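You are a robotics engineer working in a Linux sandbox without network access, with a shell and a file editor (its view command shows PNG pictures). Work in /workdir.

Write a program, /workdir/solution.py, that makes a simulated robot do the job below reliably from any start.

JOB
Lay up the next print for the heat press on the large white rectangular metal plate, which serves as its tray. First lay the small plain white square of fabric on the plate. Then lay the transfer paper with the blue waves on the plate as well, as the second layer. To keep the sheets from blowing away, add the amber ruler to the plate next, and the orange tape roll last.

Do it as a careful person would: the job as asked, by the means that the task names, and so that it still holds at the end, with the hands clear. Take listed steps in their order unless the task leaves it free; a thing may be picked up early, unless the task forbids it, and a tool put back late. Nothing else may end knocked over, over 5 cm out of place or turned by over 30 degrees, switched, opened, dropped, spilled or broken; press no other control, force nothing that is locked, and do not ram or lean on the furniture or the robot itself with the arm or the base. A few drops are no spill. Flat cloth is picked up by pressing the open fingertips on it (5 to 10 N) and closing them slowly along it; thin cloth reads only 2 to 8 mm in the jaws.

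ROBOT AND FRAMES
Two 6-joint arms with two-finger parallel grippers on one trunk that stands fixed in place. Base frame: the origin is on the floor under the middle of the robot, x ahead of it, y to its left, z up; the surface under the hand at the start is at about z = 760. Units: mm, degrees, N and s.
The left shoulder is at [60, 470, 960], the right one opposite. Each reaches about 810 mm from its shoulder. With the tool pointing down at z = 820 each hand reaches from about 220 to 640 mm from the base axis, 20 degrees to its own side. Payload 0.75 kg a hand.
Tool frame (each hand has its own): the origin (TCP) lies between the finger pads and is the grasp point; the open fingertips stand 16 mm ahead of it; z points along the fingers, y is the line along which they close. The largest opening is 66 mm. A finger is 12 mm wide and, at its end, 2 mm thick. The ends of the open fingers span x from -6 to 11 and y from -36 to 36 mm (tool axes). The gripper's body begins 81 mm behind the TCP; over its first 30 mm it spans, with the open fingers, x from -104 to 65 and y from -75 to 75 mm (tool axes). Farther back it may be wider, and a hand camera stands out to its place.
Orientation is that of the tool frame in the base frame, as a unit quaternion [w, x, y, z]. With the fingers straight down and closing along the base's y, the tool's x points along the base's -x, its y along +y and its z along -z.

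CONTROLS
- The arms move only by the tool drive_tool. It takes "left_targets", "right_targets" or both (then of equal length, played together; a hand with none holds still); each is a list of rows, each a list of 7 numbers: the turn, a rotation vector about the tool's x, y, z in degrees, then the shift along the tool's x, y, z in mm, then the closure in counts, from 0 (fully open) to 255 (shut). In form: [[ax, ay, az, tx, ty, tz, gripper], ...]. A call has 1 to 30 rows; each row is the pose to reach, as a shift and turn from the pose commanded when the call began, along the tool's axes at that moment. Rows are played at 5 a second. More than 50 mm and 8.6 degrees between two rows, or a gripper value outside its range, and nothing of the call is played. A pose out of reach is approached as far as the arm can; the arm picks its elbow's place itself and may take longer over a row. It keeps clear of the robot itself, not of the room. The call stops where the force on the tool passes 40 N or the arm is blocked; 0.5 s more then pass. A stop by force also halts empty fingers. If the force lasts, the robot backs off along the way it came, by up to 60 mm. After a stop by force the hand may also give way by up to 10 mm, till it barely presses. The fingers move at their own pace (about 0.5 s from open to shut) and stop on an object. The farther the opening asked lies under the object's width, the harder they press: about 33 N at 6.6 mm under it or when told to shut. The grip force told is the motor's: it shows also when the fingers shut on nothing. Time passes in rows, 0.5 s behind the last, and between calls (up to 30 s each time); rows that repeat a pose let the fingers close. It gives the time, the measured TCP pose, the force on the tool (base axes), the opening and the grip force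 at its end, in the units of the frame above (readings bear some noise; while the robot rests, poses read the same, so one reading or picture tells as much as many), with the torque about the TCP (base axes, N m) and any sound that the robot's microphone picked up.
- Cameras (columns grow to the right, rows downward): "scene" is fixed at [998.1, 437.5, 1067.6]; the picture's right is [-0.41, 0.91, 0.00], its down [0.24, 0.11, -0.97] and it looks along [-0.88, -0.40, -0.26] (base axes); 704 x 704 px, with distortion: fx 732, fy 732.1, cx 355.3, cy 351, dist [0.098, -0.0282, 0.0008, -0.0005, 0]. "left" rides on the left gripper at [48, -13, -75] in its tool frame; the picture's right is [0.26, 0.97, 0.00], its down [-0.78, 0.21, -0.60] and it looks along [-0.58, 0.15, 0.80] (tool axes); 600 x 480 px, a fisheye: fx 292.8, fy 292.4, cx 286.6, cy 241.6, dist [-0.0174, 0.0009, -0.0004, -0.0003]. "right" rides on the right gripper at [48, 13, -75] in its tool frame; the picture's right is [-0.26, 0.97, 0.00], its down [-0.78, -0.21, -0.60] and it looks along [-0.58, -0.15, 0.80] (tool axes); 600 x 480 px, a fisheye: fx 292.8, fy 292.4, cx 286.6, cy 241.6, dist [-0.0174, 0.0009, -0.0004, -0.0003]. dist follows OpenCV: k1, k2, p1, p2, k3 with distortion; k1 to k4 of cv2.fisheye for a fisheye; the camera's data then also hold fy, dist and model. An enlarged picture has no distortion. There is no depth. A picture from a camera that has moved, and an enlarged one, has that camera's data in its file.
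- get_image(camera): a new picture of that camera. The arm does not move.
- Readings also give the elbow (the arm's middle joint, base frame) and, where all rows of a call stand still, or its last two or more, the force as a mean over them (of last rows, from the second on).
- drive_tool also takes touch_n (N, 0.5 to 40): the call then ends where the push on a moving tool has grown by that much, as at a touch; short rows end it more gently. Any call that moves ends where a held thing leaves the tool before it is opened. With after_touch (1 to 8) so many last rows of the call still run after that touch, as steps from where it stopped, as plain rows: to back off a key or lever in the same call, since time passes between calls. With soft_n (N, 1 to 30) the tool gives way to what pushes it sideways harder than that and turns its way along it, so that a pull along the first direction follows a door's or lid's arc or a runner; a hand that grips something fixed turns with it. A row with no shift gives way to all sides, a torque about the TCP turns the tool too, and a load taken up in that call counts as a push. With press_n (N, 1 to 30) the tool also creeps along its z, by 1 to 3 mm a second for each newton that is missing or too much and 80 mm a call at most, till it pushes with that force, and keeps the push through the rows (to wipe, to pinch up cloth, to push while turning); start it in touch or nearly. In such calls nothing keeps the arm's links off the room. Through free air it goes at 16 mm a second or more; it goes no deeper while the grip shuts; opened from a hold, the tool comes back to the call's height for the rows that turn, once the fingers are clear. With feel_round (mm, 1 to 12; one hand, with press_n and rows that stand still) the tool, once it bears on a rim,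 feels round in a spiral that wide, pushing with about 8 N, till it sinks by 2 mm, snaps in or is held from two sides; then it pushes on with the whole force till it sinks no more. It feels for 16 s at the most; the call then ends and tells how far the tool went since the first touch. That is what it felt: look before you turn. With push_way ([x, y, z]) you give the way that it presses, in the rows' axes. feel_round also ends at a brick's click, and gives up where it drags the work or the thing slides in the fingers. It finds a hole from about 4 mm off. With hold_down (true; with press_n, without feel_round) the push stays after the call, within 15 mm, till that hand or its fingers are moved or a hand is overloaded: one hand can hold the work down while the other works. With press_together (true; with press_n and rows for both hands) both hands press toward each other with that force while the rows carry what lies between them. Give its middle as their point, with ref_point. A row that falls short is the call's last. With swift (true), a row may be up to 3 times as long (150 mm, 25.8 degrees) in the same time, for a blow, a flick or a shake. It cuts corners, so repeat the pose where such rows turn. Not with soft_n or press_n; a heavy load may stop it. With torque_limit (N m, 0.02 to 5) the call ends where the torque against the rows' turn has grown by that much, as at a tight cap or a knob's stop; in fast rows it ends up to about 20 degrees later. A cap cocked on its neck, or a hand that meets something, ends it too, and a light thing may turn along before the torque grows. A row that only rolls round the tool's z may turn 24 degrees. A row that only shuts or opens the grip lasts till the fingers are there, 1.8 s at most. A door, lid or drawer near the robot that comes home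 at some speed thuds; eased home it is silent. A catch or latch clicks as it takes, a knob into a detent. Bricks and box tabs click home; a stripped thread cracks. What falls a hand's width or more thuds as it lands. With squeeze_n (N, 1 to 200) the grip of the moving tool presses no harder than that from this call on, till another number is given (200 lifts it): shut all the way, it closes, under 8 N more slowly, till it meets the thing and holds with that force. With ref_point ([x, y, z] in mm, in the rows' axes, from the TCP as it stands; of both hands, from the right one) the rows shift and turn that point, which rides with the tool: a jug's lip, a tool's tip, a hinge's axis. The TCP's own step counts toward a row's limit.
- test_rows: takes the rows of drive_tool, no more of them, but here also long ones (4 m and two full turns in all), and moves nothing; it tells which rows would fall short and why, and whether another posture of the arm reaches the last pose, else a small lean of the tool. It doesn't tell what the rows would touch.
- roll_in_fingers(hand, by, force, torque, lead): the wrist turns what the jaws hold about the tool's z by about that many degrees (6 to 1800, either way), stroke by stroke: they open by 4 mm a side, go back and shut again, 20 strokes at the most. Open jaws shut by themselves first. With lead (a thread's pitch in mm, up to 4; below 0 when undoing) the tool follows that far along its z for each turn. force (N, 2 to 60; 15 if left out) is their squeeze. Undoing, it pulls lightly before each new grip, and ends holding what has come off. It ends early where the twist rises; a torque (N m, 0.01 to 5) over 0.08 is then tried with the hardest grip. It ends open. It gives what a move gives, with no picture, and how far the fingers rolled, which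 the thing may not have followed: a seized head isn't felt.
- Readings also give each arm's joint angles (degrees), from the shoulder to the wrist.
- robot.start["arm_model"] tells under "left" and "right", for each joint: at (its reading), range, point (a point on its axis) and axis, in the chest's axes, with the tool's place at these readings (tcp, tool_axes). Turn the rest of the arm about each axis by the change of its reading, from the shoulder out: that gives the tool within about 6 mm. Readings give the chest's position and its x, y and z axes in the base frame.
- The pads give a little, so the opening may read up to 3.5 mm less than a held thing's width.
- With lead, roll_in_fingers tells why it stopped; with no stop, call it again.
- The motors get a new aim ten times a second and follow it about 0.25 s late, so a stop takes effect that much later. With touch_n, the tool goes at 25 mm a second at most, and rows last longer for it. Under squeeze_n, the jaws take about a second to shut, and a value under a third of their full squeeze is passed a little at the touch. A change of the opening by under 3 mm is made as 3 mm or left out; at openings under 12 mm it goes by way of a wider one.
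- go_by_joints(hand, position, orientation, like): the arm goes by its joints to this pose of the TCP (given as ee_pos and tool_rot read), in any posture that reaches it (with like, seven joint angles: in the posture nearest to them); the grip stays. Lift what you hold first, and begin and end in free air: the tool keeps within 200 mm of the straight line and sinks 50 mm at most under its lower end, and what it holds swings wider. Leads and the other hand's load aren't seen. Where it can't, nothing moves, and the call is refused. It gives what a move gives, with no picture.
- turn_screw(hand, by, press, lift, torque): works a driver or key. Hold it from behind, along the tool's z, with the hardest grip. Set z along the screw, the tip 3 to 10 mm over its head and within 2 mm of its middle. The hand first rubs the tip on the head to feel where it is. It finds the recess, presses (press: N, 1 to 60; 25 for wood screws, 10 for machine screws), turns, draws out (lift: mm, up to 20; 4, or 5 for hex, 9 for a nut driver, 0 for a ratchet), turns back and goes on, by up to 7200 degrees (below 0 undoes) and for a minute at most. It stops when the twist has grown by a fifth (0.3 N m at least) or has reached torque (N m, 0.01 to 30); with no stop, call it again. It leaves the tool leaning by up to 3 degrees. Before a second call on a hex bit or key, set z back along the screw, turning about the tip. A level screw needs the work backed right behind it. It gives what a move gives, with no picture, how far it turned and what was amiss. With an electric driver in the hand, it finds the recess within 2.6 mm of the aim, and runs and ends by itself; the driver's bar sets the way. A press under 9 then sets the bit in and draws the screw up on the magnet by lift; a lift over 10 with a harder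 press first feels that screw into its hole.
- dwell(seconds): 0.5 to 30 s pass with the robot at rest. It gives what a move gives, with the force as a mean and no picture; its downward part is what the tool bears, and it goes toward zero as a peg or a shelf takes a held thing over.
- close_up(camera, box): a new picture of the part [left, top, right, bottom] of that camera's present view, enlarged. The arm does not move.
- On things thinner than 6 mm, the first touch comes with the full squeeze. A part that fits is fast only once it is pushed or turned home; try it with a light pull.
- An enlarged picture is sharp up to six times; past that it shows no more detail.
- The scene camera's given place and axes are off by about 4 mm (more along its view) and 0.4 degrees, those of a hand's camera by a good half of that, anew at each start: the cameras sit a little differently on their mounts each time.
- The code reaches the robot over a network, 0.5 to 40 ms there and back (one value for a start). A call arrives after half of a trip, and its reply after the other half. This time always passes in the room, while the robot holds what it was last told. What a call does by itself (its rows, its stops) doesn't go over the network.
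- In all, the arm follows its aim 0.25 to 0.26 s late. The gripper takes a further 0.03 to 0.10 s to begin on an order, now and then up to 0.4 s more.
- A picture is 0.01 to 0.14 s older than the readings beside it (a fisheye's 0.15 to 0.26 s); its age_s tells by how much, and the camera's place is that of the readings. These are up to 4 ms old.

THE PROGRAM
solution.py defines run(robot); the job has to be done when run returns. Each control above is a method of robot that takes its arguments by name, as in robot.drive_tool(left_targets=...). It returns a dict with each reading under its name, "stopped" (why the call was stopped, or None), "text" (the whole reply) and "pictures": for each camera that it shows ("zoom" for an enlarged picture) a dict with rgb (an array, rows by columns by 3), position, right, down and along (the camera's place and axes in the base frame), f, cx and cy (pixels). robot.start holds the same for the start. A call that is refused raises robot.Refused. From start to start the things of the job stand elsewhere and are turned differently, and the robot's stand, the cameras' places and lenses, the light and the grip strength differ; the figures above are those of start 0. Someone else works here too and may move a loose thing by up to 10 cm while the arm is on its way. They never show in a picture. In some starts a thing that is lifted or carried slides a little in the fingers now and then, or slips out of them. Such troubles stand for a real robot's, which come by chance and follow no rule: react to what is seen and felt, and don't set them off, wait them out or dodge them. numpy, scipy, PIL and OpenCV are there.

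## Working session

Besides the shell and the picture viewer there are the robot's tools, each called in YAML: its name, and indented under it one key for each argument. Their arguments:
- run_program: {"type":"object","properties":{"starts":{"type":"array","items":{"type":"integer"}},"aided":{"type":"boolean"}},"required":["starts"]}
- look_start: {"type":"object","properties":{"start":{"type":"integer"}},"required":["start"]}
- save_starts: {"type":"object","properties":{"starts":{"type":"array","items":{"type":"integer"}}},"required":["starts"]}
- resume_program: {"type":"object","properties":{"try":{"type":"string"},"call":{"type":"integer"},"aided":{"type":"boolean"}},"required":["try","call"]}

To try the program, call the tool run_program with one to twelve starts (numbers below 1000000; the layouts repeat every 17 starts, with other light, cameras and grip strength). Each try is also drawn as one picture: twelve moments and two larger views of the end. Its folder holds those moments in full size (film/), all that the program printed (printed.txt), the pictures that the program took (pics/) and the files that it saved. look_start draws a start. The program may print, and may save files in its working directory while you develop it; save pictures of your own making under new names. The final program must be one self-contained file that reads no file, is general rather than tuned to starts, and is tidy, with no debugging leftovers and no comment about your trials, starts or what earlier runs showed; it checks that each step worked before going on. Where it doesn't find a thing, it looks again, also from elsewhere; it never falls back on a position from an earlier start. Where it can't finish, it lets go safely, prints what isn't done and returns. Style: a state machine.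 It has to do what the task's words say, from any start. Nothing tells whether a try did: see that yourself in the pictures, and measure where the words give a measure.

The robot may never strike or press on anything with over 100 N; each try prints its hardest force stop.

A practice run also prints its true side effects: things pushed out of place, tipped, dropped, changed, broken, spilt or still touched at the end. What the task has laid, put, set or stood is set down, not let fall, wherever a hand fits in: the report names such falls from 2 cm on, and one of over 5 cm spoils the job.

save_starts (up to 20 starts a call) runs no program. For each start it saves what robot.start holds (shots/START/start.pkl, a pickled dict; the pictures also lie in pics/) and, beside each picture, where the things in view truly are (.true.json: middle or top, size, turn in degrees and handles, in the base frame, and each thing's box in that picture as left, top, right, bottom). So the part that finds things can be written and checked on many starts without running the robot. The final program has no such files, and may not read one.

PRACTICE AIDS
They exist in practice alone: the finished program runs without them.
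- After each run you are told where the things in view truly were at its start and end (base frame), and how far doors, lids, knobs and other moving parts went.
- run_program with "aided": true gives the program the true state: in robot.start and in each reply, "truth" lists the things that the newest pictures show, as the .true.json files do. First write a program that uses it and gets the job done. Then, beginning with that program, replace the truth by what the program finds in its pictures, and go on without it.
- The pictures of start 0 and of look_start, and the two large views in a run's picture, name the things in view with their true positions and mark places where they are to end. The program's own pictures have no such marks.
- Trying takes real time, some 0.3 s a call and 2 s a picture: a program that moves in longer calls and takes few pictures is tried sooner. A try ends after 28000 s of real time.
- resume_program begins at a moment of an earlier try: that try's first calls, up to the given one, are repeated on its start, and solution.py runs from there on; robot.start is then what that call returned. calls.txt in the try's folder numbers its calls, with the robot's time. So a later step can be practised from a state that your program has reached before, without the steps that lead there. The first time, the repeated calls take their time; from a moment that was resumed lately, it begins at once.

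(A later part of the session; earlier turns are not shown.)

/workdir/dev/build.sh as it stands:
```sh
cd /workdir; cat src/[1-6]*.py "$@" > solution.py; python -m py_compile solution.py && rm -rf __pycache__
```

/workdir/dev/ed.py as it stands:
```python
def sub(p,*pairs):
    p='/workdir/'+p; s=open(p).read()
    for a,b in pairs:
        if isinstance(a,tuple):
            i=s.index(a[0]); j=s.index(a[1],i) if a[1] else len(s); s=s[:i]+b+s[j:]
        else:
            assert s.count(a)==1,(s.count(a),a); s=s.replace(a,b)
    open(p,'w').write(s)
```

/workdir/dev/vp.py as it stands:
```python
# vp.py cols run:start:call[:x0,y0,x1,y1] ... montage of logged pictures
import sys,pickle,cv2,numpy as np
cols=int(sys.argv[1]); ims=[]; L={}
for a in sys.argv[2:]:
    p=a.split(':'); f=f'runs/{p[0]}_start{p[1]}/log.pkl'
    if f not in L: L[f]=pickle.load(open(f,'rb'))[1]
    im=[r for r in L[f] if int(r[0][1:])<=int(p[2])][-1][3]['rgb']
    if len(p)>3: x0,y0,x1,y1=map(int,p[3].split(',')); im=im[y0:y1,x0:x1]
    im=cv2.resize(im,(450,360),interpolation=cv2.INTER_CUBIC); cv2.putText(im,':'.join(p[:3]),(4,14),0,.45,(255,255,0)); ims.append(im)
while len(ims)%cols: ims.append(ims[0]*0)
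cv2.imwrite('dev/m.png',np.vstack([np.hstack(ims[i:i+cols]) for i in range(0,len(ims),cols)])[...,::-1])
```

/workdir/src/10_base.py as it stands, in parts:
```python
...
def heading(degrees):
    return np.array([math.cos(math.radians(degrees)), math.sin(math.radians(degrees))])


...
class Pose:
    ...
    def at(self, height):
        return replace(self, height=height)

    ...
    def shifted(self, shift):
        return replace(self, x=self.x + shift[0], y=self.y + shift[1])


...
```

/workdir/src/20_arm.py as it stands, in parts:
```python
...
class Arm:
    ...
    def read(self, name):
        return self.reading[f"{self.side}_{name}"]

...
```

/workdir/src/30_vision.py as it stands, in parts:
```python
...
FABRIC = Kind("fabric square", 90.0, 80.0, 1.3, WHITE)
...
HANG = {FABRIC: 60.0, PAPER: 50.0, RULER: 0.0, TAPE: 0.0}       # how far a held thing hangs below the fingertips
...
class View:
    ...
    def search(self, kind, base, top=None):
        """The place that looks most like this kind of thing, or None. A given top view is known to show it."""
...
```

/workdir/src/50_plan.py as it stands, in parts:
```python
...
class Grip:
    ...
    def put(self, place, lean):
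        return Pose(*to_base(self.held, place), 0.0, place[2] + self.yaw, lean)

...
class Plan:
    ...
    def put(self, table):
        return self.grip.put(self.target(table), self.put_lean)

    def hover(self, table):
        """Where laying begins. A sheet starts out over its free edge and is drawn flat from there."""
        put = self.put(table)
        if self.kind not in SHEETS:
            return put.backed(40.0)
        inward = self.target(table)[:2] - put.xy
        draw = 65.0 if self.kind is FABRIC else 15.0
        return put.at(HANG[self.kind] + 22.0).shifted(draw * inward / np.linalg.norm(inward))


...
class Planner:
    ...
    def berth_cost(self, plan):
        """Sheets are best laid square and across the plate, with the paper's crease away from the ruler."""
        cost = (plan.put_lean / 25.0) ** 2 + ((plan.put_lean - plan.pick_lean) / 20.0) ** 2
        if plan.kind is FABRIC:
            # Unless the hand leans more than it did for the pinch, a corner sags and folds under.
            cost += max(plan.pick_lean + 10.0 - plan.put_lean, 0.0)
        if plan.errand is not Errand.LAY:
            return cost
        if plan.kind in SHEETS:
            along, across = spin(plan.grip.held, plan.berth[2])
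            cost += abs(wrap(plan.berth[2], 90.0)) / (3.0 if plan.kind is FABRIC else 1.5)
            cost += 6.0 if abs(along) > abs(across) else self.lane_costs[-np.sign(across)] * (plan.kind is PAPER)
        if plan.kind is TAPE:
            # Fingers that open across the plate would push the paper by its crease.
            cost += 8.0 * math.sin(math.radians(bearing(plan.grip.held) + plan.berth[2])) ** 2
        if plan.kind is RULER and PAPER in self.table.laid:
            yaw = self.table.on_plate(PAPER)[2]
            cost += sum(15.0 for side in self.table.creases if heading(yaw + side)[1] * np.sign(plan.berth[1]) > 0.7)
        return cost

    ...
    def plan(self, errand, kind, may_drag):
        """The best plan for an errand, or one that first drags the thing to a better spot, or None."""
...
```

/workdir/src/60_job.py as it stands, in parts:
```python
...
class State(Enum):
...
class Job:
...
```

```bash
cd /workdir && python dev/fh.py 022; grep -vE "look|touch" runs/022_start247/out.txt | sed -n '/LAY wave/,$p' | cut -c1-200
```

```text
t245 l 20/30 st 562/373 | -55,  9 y  0 o0.33 |  -6,  6 y  1 o0.69 |   0,  5 y  2 o1.00 | drift 1,1 h2 2,3 h1
t247 r 10/35 st 531/550 | -52,  3 y 26 o0.30 |  -3,  4 y  1 o0.68 |   6,  4 y  0 o1.00 | drift 0,2 h0 0,3 h0
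t251 l 20/30 st 561/377 | -56, -5 y 37 o0.31 |  -5,-18 y 28 o0.62 |   0, -2 y  4 o1.00 | drift 1,2 h2 3,4 h2
t256 l 35/45 st 565/475 | -51, -1 y 26 o0.32 | -14,-16 y 38 o0.52 |  -2,  0 y  7 o0.93 | drift 1,1 h2 3,2 h2
t258 l 35/45 st 566/325 |  -5,-50 y  0 o0.28 |   6,-12 y 12 o0.65 |   6,-12 y 15 o0.94 | drift 0,-2 h2 -1,-4 h2
t260 l 30/40 st 570/404 | -40,  3 y -7 o0.35 |   5, -8 y -5 o0.84 |  -3, -1 y  6 o1.00 | drift 1,2 h2 3,4 h2
t261 r 15/30 st 550/549 | -42,  6 y -9 o0.30 |   8, -3 y  0 o0.86 |  -1,  0 y  6 o1.00 | drift 0,3 h1 0,5 h1
t262 l 20/30 st 564/375 | -58,  4 y 17 o0.25 | -11,-20 y 38 o0.49 |  -9,  0 y 17 o0.96 | drift 1,2 h1 2,4 h1
t273 l 35/45 st 569/478 | -52,  9 y-20 o0.62 |  11,  3 y-18 o0.72 |   1,  0 y -1 o1.00 | drift 1,1 h1 2,1 h0
t277 l 30/40 st 569/404 | -38,  3 y -6 o0.31 |   9, -4 y  0 o0.87 |  -1, -1 y  5 o1.00 | drift 1,2 h2 3,3 h2
 33 PLAN -> APPROACH LAY wave transfer left grip [-42.0, 0.0] y270 o44 lean 15/15 berth [0.0, 0.0, 90.0] tw -29/43 st 547/541 cost 1.5
 34    move r (330.0 -400.0 h220.0 y15.0 l5.0 r0.00) err -1.1 3.3 h-1.4 y0.2 r0.61 w66.1
 35    move l (282.8 -84.0 h95.0 y264.5 l15.0 r0.60) err -2.7 3.0 h-7.8 y-0.2 r-0.56 w44.0
 37    move l (284.0 -74.6 h40.0 y264.6 l15.0 r0.60) err -3.3 1.1 h-4.8 y-0.2 r-0.26 w44.0
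 40    move l (283.6 -82.6 h10.5 y264.5 l15.0 r0.60) err 0.2 -2.1 h0.2 y0.1 r0.07 w44.0
 41 APPROACH -> GRASP 
 42    move l (283.8 -84.7 h4.0 y264.5 l15.0 r0.60) err 0.7 -2.6 h0.1 y-0.0 r0.27 w44.0
 43    press [8.0] {} (285.3 -89.3 h1.0 y-96.0 l15.8 r1.30) w 44.5 ff 1.3 F [-7.2, 17.8, 11.2]
 44    press [8.0] {'rows': 2, 'roll': -0.7} (285.5 -91.6 h1.0 y-95.7 l16.3 r0.95) w 44.0 ff 0.0 F [-6.3, 14.9, 10.8]
 45    press [8.0] {'rows': 2, 'roll': -0.35} (285.7 -92.2 h0.9 y-95.6 l16.5 r0.87) w 44.0 ff 0.0 F [-4.4, 11.9, 12.0]
 46    press [8.0] {'rows': 2, 'roll': -0.27} (285.9 -93.3 h1.1 y-95.4 l16.8 r0.62) w 44.0 ff 0.1 F [-10.2, 21.1, 10.6]
 47    press [8.0, 0.0] {} (287.2 -95.3 h1.2 y-95.3 l17.2 r0.70) w 1.7 ff 20.0 F [-2.1, 4.6, 12.5]
 49    move l (287.8 -97.3 h72.0 y-95.6 l17.3 r0.91) err 1.9 -2.0 h5.9 y-0.1 r0.41 w1.7
 50       H wav at 309 -102 y-109 onplate 105 171 y-10 open 0.66 top 130 cz [79, 88, 130, 78] | held err [-2, 1] y13 grip [-25.0, 0.0] 270
 50 GRASP -> CARRY 
 51    move l (445.3 40.0 h72.0 y350.4 l15.0 r0.00) err 0.0 -0.6 h0.5 y-0.2 r-0.65 w1.7
 52       H wav at 444 63 y-24 onplate -4 -12 y-15 open 0.66 top 125 cz [76, 79, 125, 82] | held err [-3, 2] y15 grip [-25.0, 0.0] 270
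 53 CARRY -> LAY 
 54    move l (444.6 41.1 h50.0 y350.3 l15.0 r0.00) err -1.2 2.5 h-0.2 y0.5 r0.11 w1.7
 56    move l (438.4 26.9 h14.0 y350.3 l15.0 r0.00) err -0.5 -0.7 h-0.1 y-0.2 r0.16 w1.7
 58    move l (440.5 26.6 h6.0 y350.3 l15.0 r0.00) err -0.3 1.1 h1.2 y0.1 r-0.25 w1.7
 59       H wav at 439 52 y-24 onplate 0 -0 y-15 open 0.68 top 60 cz [11, 14, 60, 17] | held err [-2, 1] y14 grip [-25.0, 0.0] 270
 61    move l (428.6 16.1 h45.0 y-9.3 l14.9 r-0.05) err 0.9 -2.6 h2.0 y-0.1 r-0.29 w30.0
 61 LAY -> CHECK 
 62    move l (429.4 13.5 h95.0 y-9.4 l15.6 r-0.34) err 0.3 -0.4 h-0.0 y0.5 r-0.01 w30.0
 63    move l (433.9 59.1 h170.0 y-33.1 l8.0 r0.00) err -2.4 -0.7 h4.8 y-0.2 r-0.22 w66.1
 64       T fab -7 -4 y-1 open 1.00 top 5 cz [2, 2, 2, 2] | wav -1 1 y-6 open 0.81 top 49 cz [16, 14, 49, 11] => sound 2 
 64 CHECK -> PLAN 
 64 PLAN -> APPROACH LAY ruler left grip [0.0, 0.0] y0 o48 lean 5/5 berth [0.0, 25.0, 0.0] tw 43/36 st 390/540 cost 0.2
 65    move l (435.7 322.9 h95.0 y20.5 l5.0 r0.00) err 3.3 -0.6 h1.3 y-0.3 r-0.58 w47.9
 67    move l (431.3 321.2 h40.0 y20.6 l5.0 r0.00) err -1.1 0.5 h-1.7 y0.5 r-0.19 w47.9
 69    move l (433.6 321.9 h13.0 y20.6 l5.0 r0.00) err -1.5 0.2 h-1.9 y0.2 r0.30 w47.9
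 70 APPROACH -> GRASP 
 71    move l (434.2 322.2 h4.0 y20.6 l5.0 r0.00) err -1.2 0.7 h-1.2 y0.1 r0.19 w47.9
 72    press [2.0] {} (434.2 322.1 h-2.8 y20.5 l4.8 r0.06) w 47.3 ff 0.1 F [-11.5, 3.9, 11.9]
 73    press [2.0, 0.0] {'rows': 4} (435.5 322.1 h-2.7 y20.8 l5.2 r-0.14) w 27.2 ff 19.8 F [-7.6, 1.5, 8.2]
 75    move l (435.8 322.2 h40.0 y20.8 l5.3 r-0.18) err 2.8 -0.7 h2.0 y0.2 r-0.13 w26.9
 76       H rul at 429 323 y21 onplate 52 -267 y30 z [42, 47] tilt 1 | held err [5, 2] y0 grip [-3.0, -1.0] 0
 76 GRASP -> CARRY 
 77    move l (443.6 74.3 h40.0 y-9.7 l5.0 r0.00) err 0.4 -1.1 h2.5 y0.1 r-0.22 w27.2
 78       H rul at 436 75 y-9 onplate 7 -23 y0 z [44, 48] tilt 0 | held err [4, 0] y-1 grip [-3.0, -1.0] 0
 78 CARRY -> LAY 
 81    move l (445.6 74.1 h16.0 y-9.7 l5.0 r0.00) err 0.2 -0.5 h0.2 y0.2 r-0.15 w27.2
 83    move l (446.5 74.0 h6.0 y-9.7 l5.0 r0.00) err 0.6 0.1 h-1.1 y-0.4 r-0.11 w27.2
 84       H rul at 439 76 y-10 onplate 4 -25 y-1 z [7, 11] tilt 0 | held err [1, 0] y-1 grip [0.0, -1.0] 0
 85    fingers [41.2] {} (447.2 74.1 h4.9 y-10.1 l5.1 r-0.12) w 41.2 ff 0.1 F [-1.7, 1.1, 0.3]
 86    move l (443.3 74.8 h45.0 y-10.1 l5.1 r-0.12) err -0.1 0.4 h2.0 y0.2 r0.14 w41.2
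 86 LAY -> CHECK 
 87    move l (443.2 75.3 h95.0 y-10.0 l5.3 r0.02) err -0.6 -0.7 h0.9 y-0.0 r-0.07 w41.2
 88    move l (433.9 58.2 h170.0 y-33.2 l8.0 r0.00) err -1.1 0.2 h3.2 y0.0 r-0.16 w66.1
 89       T fab -6 5 y-14 open 1.00 top 4 cz [2, 2, 2, 2] | wav -12 -1 y-19 open 0.71 top 48 cz [48, 37, 2, 2] | rul 3 -26 y1 z [1, 9] tilt 2 => sound 3 
 89 CHECK -> PLAN 
 89 PLAN -> APPROACH LAY tape roll left grip [-7.0, -41.0] y350 o32 lean 0/0 berth [0.0, -11.0, 280.0] tw 48/-48 st 354/546 cost 0.1
 90    move l (251.4 172.7 h95.0 y351.6 l0.0 r0.00) err 2.5 -1.2 h1.9 y-0.3 r-0.54 w31.9
 92    move l (251.6 172.3 h40.0 y351.5 l0.0 r0.00) err -0.8 -0.4 h0.5 y0.1 r-0.25 w31.9
 94    move l (251.5 172.1 h22.0 y351.6 l0.0 r0.00) err -0.1 -0.0 h0.1 y-0.1 r-0.26 w31.9
 95 APPROACH -> GRASP 
 96    move l (251.4 172.1 h4.0 y351.6 l0.0 r0.00) err -1.2 1.7 h-4.0 y0.1 r0.47 w31.9
 97    press [2.0] {} (251.1 172.3 h-1.9 y-8.4 l-0.1 r0.14) w 31.4 ff 0.0 F [-2.4, 5.6, 6.3]
 98    press [2.0, 0.0] {'rows': 4} (251.1 171.5 h-2.0 y-8.4 l0.0 r0.14) w 7.0 ff 19.7 F [-3.8, 5.5, 9.5]
100    move l (251.3 170.8 h40.0 y-8.3 l0.2 r-0.23) err 1.6 -2.2 h0.6 y-0.0 r0.06 w7.0
101       H tap at 249 210 y139 onplate 213 -127 y-32 z [41, 54] tilt 0 | held err [1, 2] y43 grip [-6.0, -42.0] 350
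101 GRASP -> CARRY 
102    move l (402.7 44.4 h40.0 y620.3 l0.0 r0.00) err 1.9 -2.9 h4.0 y0.1 r0.17 w7.0
103       H tap at 439 38 y47 onplate -2 13 y-34 z [45, 58] tilt 0 | held err [0, 0] y44 grip [-6.0, -41.0] 350
103 CARRY -> LAY 
105    move l (403.1 44.6 h19.0 y620.1 l0.0 r0.00) err 0.7 0.1 h-1.0 y-0.0 r-0.15 w7.0
108    move l (403.1 44.6 h9.0 y620.1 l0.0 r0.00) err -1.2 1.0 h-1.6 y-0.0 r-0.17 w7.0
109       H tap at 436 42 y47 onplate 2 9 y-34 z [8, 22] tilt 1 | held err [0, 0] y44 grip [-5.0, -41.0] 349
110    fingers [21.0] {} (401.8 45.8 h7.6 y-99.9 l-0.2 r-0.20) w 21.0 ff 0.1 F [4.4, -5.9, 1.3]
111    move l (401.8 45.6 h45.0 y-99.9 l-0.2 r-0.20) err 0.4 -0.9 h-0.2 y0.1 r-0.05 w21.0
111 LAY -> CHECK 
112    move l (402.2 44.8 h95.0 y-99.9 l-0.2 r-0.25) err 0.8 -0.8 h1.7 y0.0 r0.02 w21.0
113    move l (433.4 58.0 h170.0 y-33.2 l8.0 r0.00) err 0.8 0.2 h5.8 y0.1 r-0.14 w66.1
114       T wav -28 -10 y7 open 0.72 top 37 cz [37, 17, 1, 2] | rul -5 -25 y16 z [1, 8] tilt 2 | tap -4 8 y-31 z [4, 24] tilt 4 => sound 4 
114 CHECK -> PLAN 
114 PLAN -> FINISH 
115    move l (330.0 480.0 h220.0 y-15.0 l5.0 r0.00) err -1.9 -1.0 h-2.2 y0.2 r-1.14 w66.1
115 FINISH -> DONE 
115 END pla at 439 51 y171 onp fab -24 4 y3 open 1.00 top 4 cz [2, 2, 2, 2] | wav -28 -10 y7 open 0.72 top 37 cz [37, 17, 1, 2] | rul -5 -25 y16 z [1, 8] tilt 2 | tap -4 8 y-31 z [4, 24] tilt 4
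115 left [ 0.6  0.3 -0.2 -0.9 -2.4  0.4] [ 2.52 -0.76 -2.45  0.   -0.23 -0.  ]
115 right [-1.5  0.5 -0.6  2.7  0.7 -0.3] [-1.02 -2.61 -1.31 -0.2  -0.26  0.02]
```

```bash
cd /workdir && python dev/vp.py 4 022:247:41 022:247:50 022:247:59 022:247:64 022:247:84 022:247:89 022:247:109 022:247:114; cat > dev/pw.py <<'E'
# the paper: pinch, shape in the hand, after release, at the end
import sys,glob,re
for d in sorted(sum((glob.glob(f'runs/{a}_start*') for a in sys.argv[1:]),[])):
    L=open(d+'/out.txt').read().split('\n'); P=[i for i,l in enumerate(L) if 'APPROACH LAY wave' in l]
    if not P: continue
    i=P[-1]; pl=L[i]; sh=[l for l in L[i:] if 'press [8.0, 0.0]' in l][0]; p0=[l for l in L[i:] if 'press [8.0]' in l][0]
    H=[l for l in L[i:] if ' H wav' in l]; T=[l[l.find('| wav'):] for l in L[i:] if ' T fab' in l]; E=[l[l.find('| wav'):] for l in L if 'END' in l][0]
    ot=lambda s:'%s/%3s'%re.search(r'open (\S+) top (\S+)',s).groups()
    g=lambda p,s:re.search(p,s).group(1)
    xy=lambda s:[float(x) for x in re.search(r'\((\S+) (\S+) h',s).groups()]
    a,b=xy(p0),xy(sh)
    print(d[5:8],d[-3:],g(r'transfer (.)',pl),g(r'grip (\[.*?\] y\S+)',pl).replace('.0','').ljust(16),g(r'lean (\S+)',pl).ljust(5),'st',g(r'st (\d+)',pl),'r',g(r' r(\S+)\)',sh).rjust(5),'w',g(r' w (\S+)',sh),'ff',g(r'ff (\S+)',sh).rjust(4),'slid %4.1f'%((a[0]-b[0])**2+(a[1]-b[1])**2)**.5,'| held',ot(H[0]),g(r'held err (.*?) grip',H[0]).ljust(13),'| rel',ot(T[0]),'| end',ot(E),g(r'wav (\S+ \S+)',E))
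E
python dev/pw.py 019 020 021 022
```

```text
019 189 l [-42, 0] y270    30/40 st 551 r  0.51 w 4.8 ff  5.2 slid  5.4 | held 0.88/ 32 [3, 3] y-1    | rel 1.00/ 19 | end 1.00/ 15 -2 -4
019 192 l [0, 42] y0       5/5   st 550 r -1.33 w 2.8 ff 10.9 slid  6.9 | held 0.85/ 30 [-8, -6] y3   | rel 0.99/ 22 | end 1.00/ 15 4 -3
019 193 l [0, 42] y0       5/5   st 551 r -1.24 w 4.8 ff  6.4 slid  5.9 | held 0.86/ 28 [-8, -4] y3   | rel 0.95/ 23 | end 1.00/ 19 3 -3
019 195 l [-42, 0] y270    15/20 st 552 r  0.94 w 4.2 ff  5.8 slid  4.4 | held 0.93/ 27 [22, -8] y-9  | rel 1.00/ 16 | end 1.00/ 13 1 -34
019 200 l [-42, 0] y270    0/0   st 548 r  0.78 w 5.5 ff  3.5 slid  6.8 | held 0.94/ 13 [-2, -1] y2   | rel 1.00/ 15 | end 1.00/ 14 1 -7
019 206 r [42, 0] y90      15/45 st 474 r  0.48 w 1.5 ff 33.2 slid  4.6 | held 0.94/ 13 [0, 2] y3     | rel 0.98/ 15 | end 1.00/ 14 -9 1
019 207 l [-42, 0] y270    10/5  st 543 r  1.16 w 5.3 ff  3.7 slid  5.7 | held 0.82/ 34 [22, -3] y-1  | rel 0.94/ 27 | end 0.95/ 20 4 29
019 214 r [42, 0] y90      15/40 st 470 r  0.67 w 1.5 ff 22.7 slid  4.2 | held 0.91/ 17 [-7, 1] y-4   | rel 0.96/ 19 | end 0.97/ 14 -9 -10
019 216 l [0, 42] y0       25/20 st 556 r -1.49 w 1.5 ff 32.7 slid  5.5 | held 0.76/ 38 [-20, -5] y-13 | rel 0.95/ 32 | end 1.00/ 20 2 1
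019 218 r [42, 0] y90      10/30 st 415 r  0.87 w 4.0 ff  3.7 slid  2.3 | held 0.93/ 17 [3, -1] y1    | rel 0.98/ 16 | end 0.99/ 14 -6 8
020 221 r [42, 0] y90      15/40 st 401 r  0.29 w 1.5 ff 28.1 slid  2.0 | held 0.81/ 86 [2, -1] y2    | rel 0.89/ 36 | end 0.90/ 16 6 -9
020 222 l [42, 0] y-90     5/5   st 549 r -1.05 w 2.5 ff  7.0 slid  2.9 | held 0.81/ 90 [-1, -3] y7   | rel 0.97/ 19 | end 1.00/ 15 2 2
020 223 l [-42, 0] y270    25/35 st 545 r  0.74 w 3.8 ff  5.8 slid  5.9 | held 0.83/ 95 [-2, 3] y6    | rel 0.95/ 20 | end 0.99/ 17 -3 2
020 224 l [-42, 0] y270    10/5  st 543 r  0.79 w 4.3 ff  6.4 slid  7.7 | held 0.88/ 90 [-1, 1] y0    | rel 0.96/ 25 | end 1.00/ 16 -0 1
020 225 r [42, 0] y90      0/5   st 449 r  0.94 w 4.3 ff  4.1 slid  4.4 | held 0.73/ 91 [-4, 1] y4    | rel 1.00/ 15 | end 1.00/ 13 3 -5
020 226 l [0, 42] y0       5/5   st 550 r -1.13 w 1.4 ff 33.6 slid  7.3 | held 0.75/ 95 [-8, 2] y3    | rel 0.91/ 36 | end 0.98/ 22 1 -2
020 227 l [0, 42] y0       5/5   st 550 r -0.99 w 3.1 ff  9.4 slid  6.7 | held 0.77/101 [-11, 0] y-2  | rel 1.00/ 21 | end 1.00/ 18 1 5
020 228 l [-42, 0] y270    0/0   st 549 r  0.68 w 1.6 ff 26.8 slid  4.1 | held 0.77/ 89 [18, -4] y8   | rel 1.00/ 18 | end 1.00/ 14 -2 -1
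020 229 l [-42, 0] y270    15/15 st 552 r  0.87 w 5.1 ff  3.8 slid  4.9 | held 0.83/ 92 [1, 4] y1     | rel 0.99/ 15 | end 1.00/ 14 0 7
020 230 l [-42, 0] y270    15/15 st 552 r  0.87 w 4.4 ff  6.6 slid  6.8 | held 0.86/ 93 [-4, 3] y3    | rel 0.92/ 26 | end 0.97/ 17 2 0
020 231 r [42, 0] y90      15/40 st 469 r  0.56 w 1.6 ff 25.3 slid  4.7 | held 0.61/ 95 [-9, -5] y8   | rel 0.97/ 18 | end 0.98/ 15 -4 3
020 232 l [-42, 0] y270    25/0  st 563 r  0.49 w 1.5 ff 25.9 slid  7.1 | held 0.77/ 93 [3, 1] y-2    | rel 0.97/ 21 | end 0.97/ 16 3 1
021 233 l [0, 42] y0       25/20 st 557 r -1.43 w 4.2 ff  7.4 slid  5.8 | held 0.76/106 [-18, -3] y-13 | rel 0.99/ 23 | end 1.00/ 17 -2 2
021 234 l [-42, 0] y270    0/0   st 547 r  1.05 w 3.0 ff  8.6 slid  4.9 | held 0.86/ 87 [10, -2] y2   | rel 1.00/ 21 | end 1.00/ 14 -3 -0
021 235 r [42, 0] y90      10/30 st 413 r -0.32 w 3.0 ff  5.1 slid  3.3 | held 0.84/ 95 [-3, -1] y-3  | rel 0.92/ 21 | end 0.93/ 16 2 -4
021 236 r [-42, 0] y90     0/5   st 400 r -0.90 w 2.2 ff  9.4 slid  2.4 | held 0.78/ 89 [1, 0] y4     | rel 0.97/ 21 | end 1.00/ 16 3 1
021 237 r [-42, 0] y90     0/5   st 430 r -0.70 w 1.6 ff 20.6 slid  1.1 | held 0.80/ 88 [2, -1] y3    | rel 1.00/ 17 | end 1.00/ 14 3 0
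021 238 l [-42, 0] y270    25/15 st 559 r  0.49 w 1.7 ff 33.1 slid  4.0 | held 0.71/ 91 [9, 12] y13   | rel 1.00/ 22 | end 1.00/ 12 -9 -7
021 239 l [-42, 0] y270    10/5  st 547 r  0.78 w 4.5 ff  3.8 slid  6.0 | held 0.83/ 92 [-3, 1] y4    | rel 0.94/ 26 | end 0.96/ 20 4 -0
021 240 l [-42, 0] y270    25/35 st 544 r  0.69 w 1.4 ff 33.7 slid  4.4 | held 0.85/ 90 [0, 2] y-0    | rel 0.96/ 18 | end 0.97/ 15 2 4
021 241 l [-42, 0] y270    10/5  st 543 r  0.71 w 4.7 ff  5.0 slid  4.2 | held 0.85/ 93 [-2, 0] y2    | rel 0.96/ 28 | end 0.98/ 16 -1 3
021 242 r [42, 0] y90      0/5   st 449 r  0.68 w 5.1 ff  5.6 slid  2.8 | held 0.77/ 91 [-1, -2] y5   | rel 1.00/ 17 | end 1.00/ 14 -2 -0
021 243 l [0, 42] y0       5/5   st 550 r -0.91 w 1.4 ff 30.9 slid  6.8 | held 0.75/ 93 [-12, 1] y-1  | rel 0.98/ 23 | end 1.00/ 17 0 1
021 244 l [0, 42] y0       5/5   st 550 r -1.39 w 1.5 ff 33.0 slid  3.6 | held 0.77/ 99 [-13, 1] y-1  | rel 0.96/ 23 | end 1.00/ 21 -0 0
022 245 l [-42, 0] y270    0/0   st 549 r  0.74 w 1.6 ff 27.4 slid  4.7 | held 0.85/ 90 [-1, 0] y2    | rel 0.97/ 24 | end 0.99/ 16 -1 1
022 247 l [-42, 0] y270    15/15 st 547 r  0.70 w 1.7 ff 20.0 slid  6.3 | held 0.66/130 [-2, 1] y13   | rel 0.81/ 49 | end 0.72/ 37 -28 -10
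022 251 l [-42, 0] y270    0/0   st 548 r  0.58 w 1.6 ff 24.7 slid  3.7 | held 0.70/ 87 [5, -1] y-1   | rel 0.98/ 20 | end 1.00/ 15 1 -1
022 256 l [-42, 0] y270    10/5  st 547 r  0.77 w 3.4 ff  7.3 slid  4.1 | held 0.80/ 96 [-4, 3] y-2   | rel 0.96/ 21 | end 0.98/ 17 2 3
022 258 l [-42, 0] y270    10/5  st 544 r  0.79 w 3.7 ff  4.3 slid  7.1 | held 0.68/124 [-1, -7] y6   | rel 0.87/ 27 | end 0.91/ 21 3 3
022 260 l [0, 42] y0       5/5   st 550 r -1.27 w 5.4 ff  7.5 slid  5.2 | held 0.76/ 93 [-13, 1] y-0  | rel 0.98/ 23 | end 1.00/ 21 0 0
022 261 l [0, 42] y0       5/5   st 551 r -1.72 w 6.5 ff  6.5 slid  7.6 | held 0.73/ 94 [-12, 3] y-1  | rel 0.98/ 23 | end 1.00/ 20 -0 3
022 262 l [-42, 0] y270    5/5   st 534 r  0.98 w 4.3 ff  5.1 slid  6.2 | held 0.79/ 91 [-3, 0] y3    | rel 0.91/ 26 | end 0.96/ 20 6 0
022 273 l [-42, 0] y270    10/5  st 548 r  0.78 w 1.5 ff 32.8 slid  5.5 | held 0.62/ 94 [10, 3] y4    | rel 0.99/ 16 | end 0.99/ 15 -2 0
022 277 l [0, 42] y0       5/5   st 550 r -1.36 w 1.4 ff 33.1 slid  7.6 | held 0.73/ 96 [-8, 2] y4    | rel 0.90/ 36 | end 1.00/ 20 2 -3
```

View /workdir/dev/m.png

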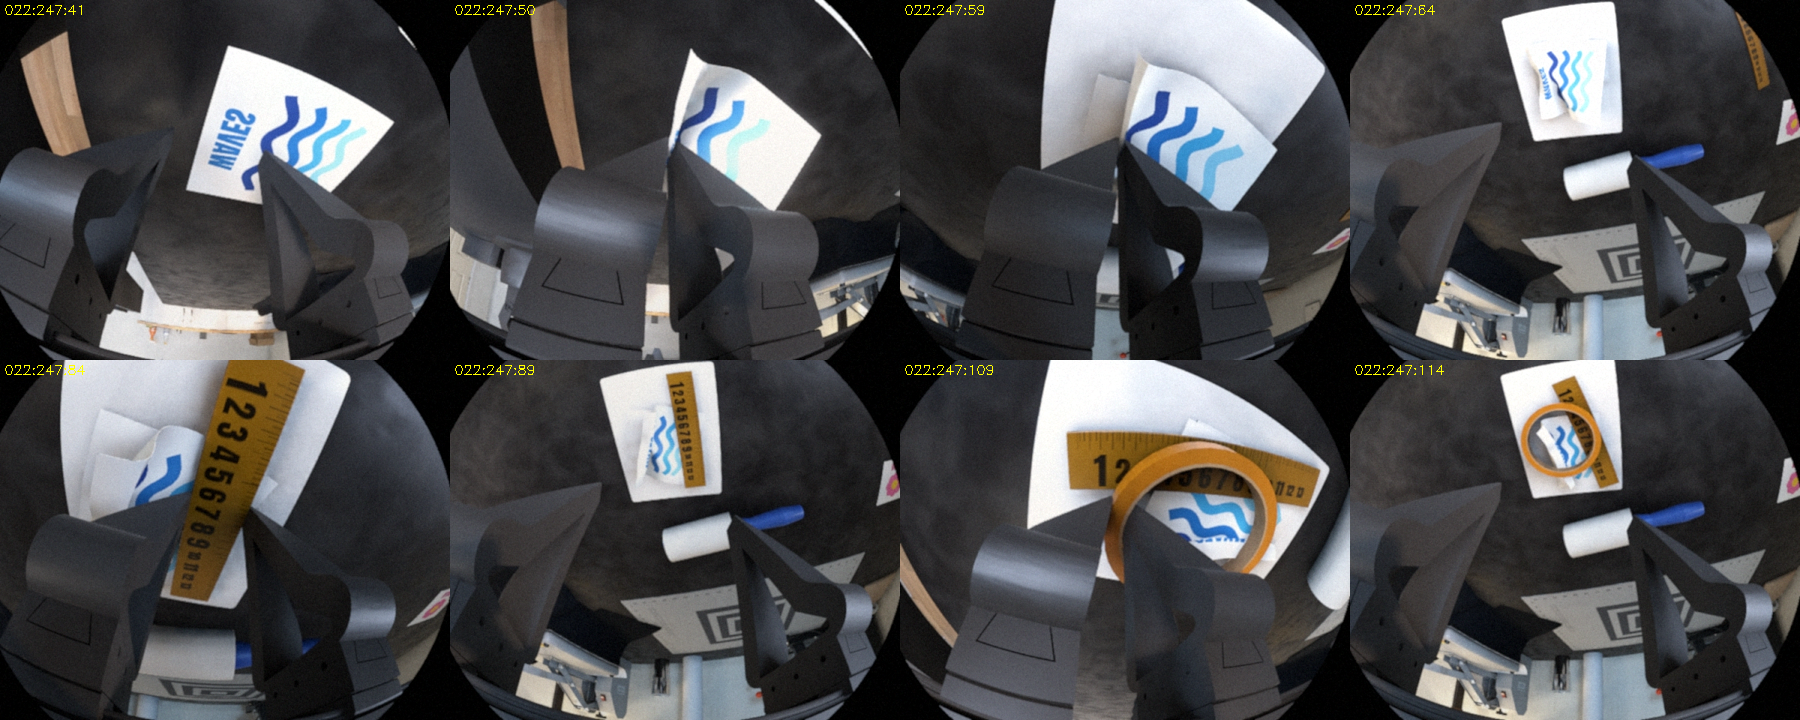

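```bash
cd /workdir && python - <<'E'
import sys; sys.path.insert(0,'dev')
from ed import sub
sub('src/50_plan.py',
('''            # Unless the hand leans more than it did for the pinch, a corner sags and folds under.
            cost += max(plan.pick_lean + 10.0 - plan.put_lean, 0.0)
''','''            # If the hand leans less than it did for the pinch, a corner sags and folds under.
            cost += max(plan.pick_lean - plan.put_lean, 0.0)
'''),
('''        draw = 65.0 if self.kind is FABRIC else 15.0
        return put.at(HANG[self.kind] + 22.0).shifted(draw * inward / np.linalg.norm(inward))
''','''        draw = (65.0 if self.kind is FABRIC else 15.0) * inward / np.linalg.norm(inward)
        if self.kind is FABRIC:
            # It droops ahead of leaning fingers, and that corner has to trail too.
            draw += max(2.0 * self.pick_lean - self.put_lean, 0.0) * heading(put.yaw)
        return put.at(HANG[self.kind] + 22.0).shifted(draw)
'''))
E
cat > dev/stop1.py <<'E'

_pl=Job.plan
def _plan(j): return State.DONE if j.sound>=STOP else _pl(j)
Job.plan=_plan
E
echo "STOP=1" > dev/stopn.py; sh dev/build.sh dev/wrap.py dev/stopn.py dev/stop1.py
```

```text
(no output)
```

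run_program:
  starts: [234,239,226,243,227,262,258,256]
  aided: true

```text
start 234: the program ran to its end; ended at 67 s after 34 calls; force stops 0; side effects: none; picture: runs/023_start234/film.png
truly, at the start (base frame, mm): blank fabric patch middle [440.0, -40.0, 761.0], its own corners [[397.0, 2.0, 761.0], [403.0, -88.0, 761.0], [483.0, -82.0, 761.0], [477.0, 8.0, 761.0]], 100% lying open; blank photo plate middle [383.0, 147.0, 761.0], turned 76.0 degrees; wave transfer middle [320.0, -40.0, 760.0], its own corners [[275.0, 14.0, 760.0], [266.0, -86.0, 760.0], [365.0, -94.0, 760.0], [374.0, 5.0, 760.0]], 100% lying open; amber ruler middle [370.0, 464.0, 761.0], turned 154.0 degrees; heat tape roll middle [287.0, 307.0, 766.0], turned 104.0 degrees; sticky roll middle [526.0, 178.0, 786.0], turned to 0.0 degrees (shut 0.0, open 360.0); lint roller middle [523.0, 232.0, 786.0], turned -86.0 degrees; flower transfer middle [570.0, 520.0, 760.0], its own corners [[515.0, 564.0, 760.0], [526.0, 465.0, 760.0], [625.0, 475.0, 760.0], [615.0, 575.0, 760.0]], 100% lying open
truly, at the end (base frame, mm): blank fabric patch middle [382.0, 146.0, 764.0], its own corners [[335.0, 108.0, 762.0], [400.0, 152.0, 762.0], [433.0, 176.0, 763.0], [344.0, 187.0, 762.0]], 90% lying open; blank photo plate middle [383.0, 147.0, 761.0], turned 76.0 degrees; wave transfer middle [320.0, -40.0, 760.0], its own corners [[275.0, 14.0, 760.0], [266.0, -86.0, 760.0], [365.0, -94.0, 760.0], [374.0, 5.0, 760.0]], 100% lying open; amber ruler middle [370.0, 464.0, 761.0], turned 154.0 degrees; heat tape roll middle [287.0, 307.0, 766.0], turned 104.0 degrees; sticky roll middle [526.0, 178.0, 786.0], turned to 0.0 degrees (shut 0.0, open 360.0); lint roller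 middle [523.0, 232.0, 786.0], turned -86.0 degrees
truly, parts that move: sticky roll turns from 0 (shut) to 360 (open) degrees: 0 at the start, 0 to 0 on the way, 0 at the end
Not done: wave transfer, ruler, tape roll

start 239: the program ran to its end; ended at 73 s after 35 calls; force stops 0; side effects: none; picture: runs/023_start239/film.png
truly, at the start (base frame, mm): blank fabric patch middle [490.0, -40.0, 761.0], its own corners [[447.0, 2.0, 761.0], [453.0, -88.0, 761.0], [533.0, -82.0, 761.0], [527.0, 8.0, 761.0]], 100% lying open; blank photo plate middle [401.0, 129.0, 761.0], turned 114.0 degrees; wave transfer middle [370.0, -40.0, 760.0], its own corners [[325.0, 14.0, 760.0], [316.0, -86.0, 760.0], [415.0, -94.0, 760.0], [424.0, 5.0, 760.0]], 100% lying open; amber ruler middle [435.0, 509.0, 761.0], turned -166.0 degrees; heat tape roll middle [356.0, 376.0, 766.0], turned -86.0 degrees; lint roller middle [573.0, 322.0, 786.0], turned -86.0 degrees; sticky roll middle [576.0, 268.0, 786.0], turned to 0.0 degrees (shut 0.0, open 360.0); flower transfer middle [620.0, 520.0, 760.0], its own corners [[565.0, 564.0, 760.0], [576.0, 465.0, 760.0], [675.0, 475.0, 760.0], [665.0, 575.0, 760.0]], 100% lying open
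truly, at the end (base frame, mm): blank fabric patch middle [394.0, 127.0, 764.0], its own corners [[377.0, 69.0, 762.0], [404.0, 141.0, 762.0], [419.0, 180.0, 762.0], [339.0, 139.0, 762.0]], 89% lying open; blank photo plate middle [401.0, 129.0, 761.0], turned 114.0 degrees; wave transfer middle [370.0, -40.0, 760.0], its own corners [[325.0, 14.0, 760.0], [316.0, -86.0, 760.0], [415.0, -94.0, 760.0], [424.0, 5.0, 760.0]], 100% lying open; amber ruler middle [435.0, 509.0, 761.0], turned -166.0 degrees; heat tape roll middle [356.0, 376.0, 766.0], turned -86.0 degrees; sticky roll middle [576.0, 268.0, 786.0], turned to 0.0 degrees (shut 0.0, open 360.0); lint roller middle [573.0, 322.0, 786.0], turned -86.0 degrees
truly, parts that move: sticky roll turns from 0 (shut) to 360 (open) degrees: 0 at the start, 0 to 0 on the way, 0 at the end
Not done: wave transfer, ruler, tape roll

start 226: the program ran to its end; ended at 68 s after 34 calls; force stops 0; side effects: none; picture: runs/023_start226/film.png
truly, at the start (base frame, mm): blank fabric patch middle [490.0, -40.0, 761.0], its own corners [[447.0, 2.0, 761.0], [453.0, -88.0, 761.0], [533.0, -82.0, 761.0], [527.0, 8.0, 761.0]], 100% lying open; blank photo plate middle [389.0, 114.0, 761.0], turned 82.0 degrees; wave transfer middle [370.0, -40.0, 760.0], its own corners [[325.0, 14.0, 760.0], [316.0, -86.0, 760.0], [415.0, -94.0, 760.0], [424.0, 5.0, 760.0]], 100% lying open; amber ruler middle [440.0, 492.0, 761.0], turned -42.0 degrees; heat tape roll middle [395.0, 283.0, 766.0], turned -12.0 degrees; lint roller middle [573.0, 247.0, 786.0], turned -86.0 degrees; sticky roll middle [576.0, 193.0, 786.0], turned to 0.0 degrees (shut 0.0, open 360.0); flower transfer middle [620.0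, 520.0, 760.0], its own corners [[565.0, 564.0, 760.0], [576.0, 465.0, 760.0], [675.0, 475.0, 760.0], [665.0, 575.0, 760.0]], 100% lying open
truly, at the end (base frame, mm): blank fabric patch middle [391.0, 118.0, 763.0], its own corners [[345.0, 79.0, 762.0], [410.0, 116.0, 762.0], [440.0, 151.0, 762.0], [351.0, 159.0, 762.0]], 95% lying open; blank photo plate middle [389.0, 114.0, 761.0], turned 82.0 degrees; wave transfer middle [370.0, -40.0, 760.0], its own corners [[325.0, 14.0, 760.0], [316.0, -86.0, 760.0], [415.0, -94.0, 760.0], [424.0, 5.0, 760.0]], 100% lying open; amber ruler middle [440.0, 492.0, 761.0], turned -42.0 degrees; heat tape roll middle [395.0, 283.0, 766.0], turned -12.0 degrees; sticky roll middle [576.0, 193.0, 786.0], turned to 0.0 degrees (shut 0.0, open 360.0); lint roller middle [573.0, 247.0, 786.0], turned -86.0 degrees
truly, parts that move: sticky roll turns from 0 (shut) to 360 (open) degrees: 0 at the start, 0 to 0 on the way, 0 at the end
Not done: wave transfer, ruler, tape roll

start 243: the program ran to its end; ended at 70 s after 33 calls; force stops 0; side effects: none; picture: runs/023_start243/film.png
truly, at the start (base frame, mm): blank fabric patch middle [490.0, -40.0, 761.0], its own corners [[447.0, 2.0, 761.0], [453.0, -88.0, 761.0], [533.0, -82.0, 761.0], [527.0, 8.0, 761.0]], 100% lying open; blank photo plate middle [389.0, 114.0, 761.0], turned 82.0 degrees; wave transfer middle [370.0, -40.0, 760.0], its own corners [[325.0, 14.0, 760.0], [316.0, -86.0, 760.0], [415.0, -94.0, 760.0], [424.0, 5.0, 760.0]], 100% lying open; amber ruler middle [440.0, 492.0, 761.0], turned -42.0 degrees; heat tape roll middle [395.0, 283.0, 766.0], turned -12.0 degrees; lint roller middle [573.0, 247.0, 786.0],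 turned -86.0 degrees; sticky roll middle [576.0, 193.0, 786.0], turned to 0.0 degrees (shut 0.0, open 360.0)
truly, at the end (base frame, mm): blank fabric patch middle [393.0, 119.0, 762.0], its own corners [[343.0, 86.0, 766.0], [431.0, 73.0, 764.0], [442.0, 152.0, 762.0], [354.0, 164.0, 762.0]], 100% lying open; blank photo plate middle [389.0, 114.0, 761.0], turned 82.0 degrees; wave transfer middle [370.0, -40.0, 760.0], its own corners [[325.0, 14.0, 760.0], [316.0, -86.0, 760.0], [415.0, -94.0, 760.0], [424.0, 5.0, 760.0]], 100% lying open; amber ruler middle [440.0, 492.0, 761.0], turned -42.0 degrees; heat tape roll middle [395.0, 283.0, 766.0], turned -12.0 degrees; sticky roll middle [576.0, 193.0, 786.0], turned to 0.0 degrees (shut 0.0, open 360.0); lint roller middle [573.0, 247.0, 786.0], turned -86.0 degrees
truly, parts that move: sticky roll turns from 0 (shut) to 360 (open) degrees: 0 at the start, 0 to 0 on the way, 0 at the end
Not done: wave transfer, ruler, tape roll

start 227: the program ran to its end; ended at 72 s after 33 calls; force stops 0; side effects: none; picture: runs/023_start227/film.png
truly, at the start (base frame, mm): blank fabric patch middle [490.0, -40.0, 761.0], its own corners [[447.0, 2.0, 761.0], [453.0, -88.0, 761.0], [533.0, -82.0, 761.0], [527.0, 8.0, 761.0]], 100% lying open; blank photo plate middle [367.0, 104.0, 761.0], turned 72.0 degrees; wave transfer middle [370.0, -40.0, 760.0], its own corners [[325.0, 14.0, 760.0], [316.0, -86.0, 760.0], [415.0, -94.0, 760.0], [424.0, 5.0, 760.0]], 100% lying open; amber ruler middle [498.0, 255.0, 761.0], turned -80.0 degrees; heat tape roll middle [351.0, 292.0, 766.0], turned 173.0 degrees; lint roller middle [616.0, 160.0, 786.0], turned -86.0 degrees; flower transfer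 middle [620.0, 520.0, 760.0], its own corners [[565.0, 564.0, 760.0], [576.0, 465.0, 760.0], [675.0, 475.0, 760.0], [665.0, 575.0, 760.0]], 100% lying open; sticky roll middle [619.0, 106.0, 786.0], turned to 0.0 degrees (shut 0.0, open 360.0)
truly, at the end (base frame, mm): blank fabric patch middle [369.0, 108.0, 762.0], its own corners [[316.0, 81.0, 762.0], [402.0, 59.0, 762.0], [422.0, 136.0, 762.0], [336.0, 158.0, 762.0]], 100% lying open; blank photo plate middle [367.0, 104.0, 761.0], turned 72.0 degrees; wave transfer middle [370.0, -40.0, 760.0], its own corners [[325.0, 14.0, 760.0], [316.0, -86.0, 760.0], [415.0, -94.0, 760.0], [424.0, 5.0, 760.0]], 100% lying open; amber ruler middle [498.0, 255.0, 761.0], turned -80.0 degrees; heat tape roll middle [351.0, 292.0, 766.0], turned 173.0 degrees; sticky roll middle [619.0, 106.0, 786.0], turned to 0.0 degrees (shut 0.0, open 360.0); lint roller middle [616.0, 160.0, 786.0], turned -86.0 degrees
truly, parts that move: sticky roll turns from 0 (shut) to 360 (open) degrees: 0 at the start, 0 to 0 on the way, 0 at the end
Not done: wave transfer, ruler, tape roll

start 262: the program ran to its end; ended at 76 s after 37 calls; force stops 0; side effects: none; picture: runs/023_start262/film.png
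truly, at the start (base frame, mm): blank fabric patch middle [440.0, -40.0, 761.0], its own corners [[397.0, 2.0, 761.0], [403.0, -88.0, 761.0], [483.0, -82.0, 761.0], [477.0, 8.0, 761.0]], 100% lying open; blank photo plate middle [385.0, 150.0, 761.0], turned 74.0 degrees; wave transfer middle [320.0, -40.0, 760.0], its own corners [[275.0, 14.0, 760.0], [266.0, -86.0, 760.0], [365.0, -94.0, 760.0], [374.0, 5.0, 760.0]], 100% lying open; amber ruler middle [437.0, 456.0, 761.0], turned -33.0 degrees; heat tape roll middle [254.0, 387.0, 766.0], turned -177.0 degrees; lint roller middle [523.0, 225.0, 786.0], turned -86.0 degrees; sticky roll middle [526.0, 171.0, 786.0], turned to 0.0 degrees (shut 0.0, open 360.0); flower transfer middle [570.0, 520.0, 760.0], its own corners [[515.0, 564.0, 760.0], [526.0, 465.0, 760.0], [625.0, 475.0, 760.0], [615.0, 575.0, 760.0]], 100% lying open
truly, at the end (base frame, mm): blank fabric patch middle [390.0, 149.0, 762.0], its own corners [[337.0, 120.0, 763.0], [423.0, 99.0, 762.0], [442.0, 177.0, 762.0], [355.0, 198.0, 762.0]], 100% lying open; blank photo plate middle [385.0, 150.0, 761.0], turned 74.0 degrees; wave transfer middle [320.0, -40.0, 760.0], its own corners [[275.0, 14.0, 760.0], [266.0, -86.0, 760.0], [365.0, -94.0, 760.0], [374.0, 5.0, 760.0]], 100% lying open; amber ruler middle [437.0, 456.0, 761.0], turned -33.0 degrees; heat tape roll middle [254.0, 387.0, 766.0], turned -177.0 degrees; sticky roll middle [526.0, 171.0, 786.0], turned to 0.0 degrees (shut 0.0, open 360.0); lint roller middle [523.0, 225.0, 786.0], turned -86.0 degrees
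truly, parts that move: sticky roll turns from 0 (shut) to 360 (open) degrees: 0 at the start, 0 to 0 on the way, 0 at the end
Not done: wave transfer, ruler, tape roll

start 258: the program ran to its end; ended at 82 s after 37 calls; force stops 0; side effects: none; picture: runs/023_start258/film.png
truly, at the start (base frame, mm): blank fabric patch middle [490.0, -40.0, 761.0], its own corners [[447.0, 2.0, 761.0], [453.0, -88.0, 761.0], [533.0, -82.0, 761.0], [527.0, 8.0, 761.0]], 100% lying open; blank photo plate middle [346.0, 215.0, 761.0], turned -11.0 degrees; wave transfer middle [370.0, -40.0, 760.0], its own corners [[325.0, 14.0, 760.0], [316.0, -85.0, 760.0], [415.0, -94.0, 760.0], [424.0, 5.0, 760.0]], 100% lying open; amber ruler middle [438.0, 559.0, 761.0], turned -124.0 degrees; heat tape roll middle [332.0, 423.0, 766.0], turned -46.0 degrees; lint roller middle [573.0, 329.0, 786.0], turned -86.0 degrees; sticky roll middle [576.0, 275.0, 786.0], turned to 0.0 degrees (shut 0.0, open 360.0); flower transfer middle [620.0, 520.0, 760.0], its own corners [[565.0, 564.0, 760.0], [576.0, 465.0, 760.0], [675.0, 476.0, 760.0], [664.0, 575.0, 760.0]], 100% lying open
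truly, at the end (base frame, mm): blank fabric patch middle [352.0, 222.0, 766.0], its own corners [[329.0, 271.0, 762.0], [329.0, 188.0, 763.0], [394.0, 210.0, 764.0], [393.0, 226.0, 762.0]], 64% lying open; blank photo plate middle [346.0, 215.0, 761.0], turned -11.0 degrees; wave transfer middle [370.0, -40.0, 760.0], its own corners [[325.0, 14.0, 760.0], [316.0, -85.0, 760.0], [415.0, -94.0, 760.0], [424.0, 5.0, 760.0]], 100% lying open; amber ruler middle [438.0, 559.0, 761.0], turned -124.0 degrees; heat tape roll middle [332.0, 423.0, 766.0], turned -46.0 degrees; sticky roll middle [576.0, 275.0, 786.0], turned to 0.0 degrees (shut 0.0, open 360.0); lint roller middle [573.0, 329.0, 786.0], turned -86.0 degrees; flower transfer middle [620.0, 520.0, 760.0], its own corners [[565.0, 564.0, 760.0], [576.0, 465.0, 760.0], [675.0, 476.0, 760.0], [664.0, 575.0, 760.0]], 100% lying open
truly, parts that move: sticky roll turns from 0 (shut) to 360 (open) degrees: 0 at the start, 0 to 0 on the way, 0 at the end
Not done: wave transfer, ruler, tape roll

start 256: the program ran to its end; ended at 71 s after 33 calls; force stops 0; side effects: none; picture: runs/023_start256/film.png
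truly, at the start (base frame, mm): blank fabric patch middle [490.0, -40.0, 761.0], its own corners [[447.0, 2.0, 761.0], [453.0, -88.0, 761.0], [533.0, -82.0, 761.0], [527.0, 8.0, 761.0]], 100% lying open; blank photo plate middle [401.0, 129.0, 761.0], turned 114.0 degrees; wave transfer middle [370.0, -40.0, 760.0], its own corners [[325.0, 14.0, 760.0], [316.0, -86.0, 760.0], [415.0, -94.0, 760.0], [424.0, 5.0, 760.0]], 100% lying open; amber ruler middle [435.0, 509.0, 761.0], turned -166.0 degrees; heat tape roll middle [356.0, 376.0, 766.0], turned -86.0 degrees; lint roller middle [573.0, 322.0, 786.0], turned -86.0 degrees; sticky roll middle [576.0, 268.0, 786.0], turned to 0.0 degrees (shut 0.0, open 360.0); flower transfer middle [620.0, 520.0, 760.0], its own corners [[565.0, 564.0, 760.0], [576.0, 465.0, 760.0], [675.0, 475.0, 760.0], [665.0, 575.0, 760.0]], 100% lying open
truly, at the end (base frame, mm): blank fabric patch middle [394.0, 134.0, 766.0], its own corners [[378.0, 80.0, 764.0], [431.0, 144.0, 762.0], [378.0, 176.0, 762.0], [355.0, 156.0, 764.0]], 69% lying open; blank photo plate middle [401.0, 129.0, 761.0], turned 114.0 degrees; wave transfer middle [370.0, -40.0, 760.0], its own corners [[325.0, 14.0, 760.0], [316.0, -86.0, 760.0], [415.0, -94.0, 760.0], [424.0, 5.0, 760.0]], 100% lying open; amber ruler middle [435.0, 509.0, 761.0], turned -166.0 degrees; heat tape roll middle [356.0, 376.0, 766.0], turned -86.0 degrees; sticky roll middle [576.0, 268.0, 786.0], turned to 0.0 degrees (shut 0.0, open 360.0); lint roller middle [573.0, 322.0, 786.0], turned -86.0 degrees
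truly, parts that move: sticky roll turns from 0 (shut) to 360 (open) degrees: 0 at the start, 0 to 0 on the way, 0 at the end
Not done: wave transfer, ruler, tape roll
```

```bash
cd /workdir && python dev/fh.py 023
```

```text
t226 l 30/30 st 569/421 | -44, 31 y  0 o0.27 |  -4,  0 y 11 o0.65 | -11, -4 y 18 o0.95 | drift 0,2 h2 1,4 h2
t227 l 35/35 st 559/391 | -41, 36 y  0 o0.24 |   2, -3 y  3 o0.86 |  -4,  0 y  3 o1.00 | drift 1,1 h2 2,3 h2
t234 l 20/20 st 553/395 | -63,  5 y 24 o0.23 | -10, -2 y 12 o0.55 |  -7, -6 y 26 o0.90 | drift 1,2 h5 3,4 h5
t239 l 35/35 st 567/477 | -55, 27 y 14 o0.25 |  -9, -4 y 11 o0.67 |  -9,-13 y 22 o0.89 | drift 0,0 h4 1,2 h3
t243 l 35/35 st 558/411 | -56, 34 y 13 o0.27 |   0, -5 y 25 o0.60 |  -5,  2 y  0 o1.00 | drift 0,3 h2 2,3 h2
t256 l 35/35 st 565/476 | -53, 32 y 13 o0.31 | -16, -7 y 24 o0.51 | -15,-10 y 23 o0.69 | drift 2,1 h2 4,2 h2
t258 l 35/35 st 566/327 | -26,-52 y 10 o0.30 |  23,-16 y 24 o0.53 |  11,-13 y 11 o0.64 | drift -1,-1 h2 -2,-2 h2
t262 l 25/25 st 549/388 | -52, 30 y-28 o0.59 |  10,  2 y-23 o0.71 |   0,  4 y  2 o1.00 | drift 1,2 h0 2,5 h0
```

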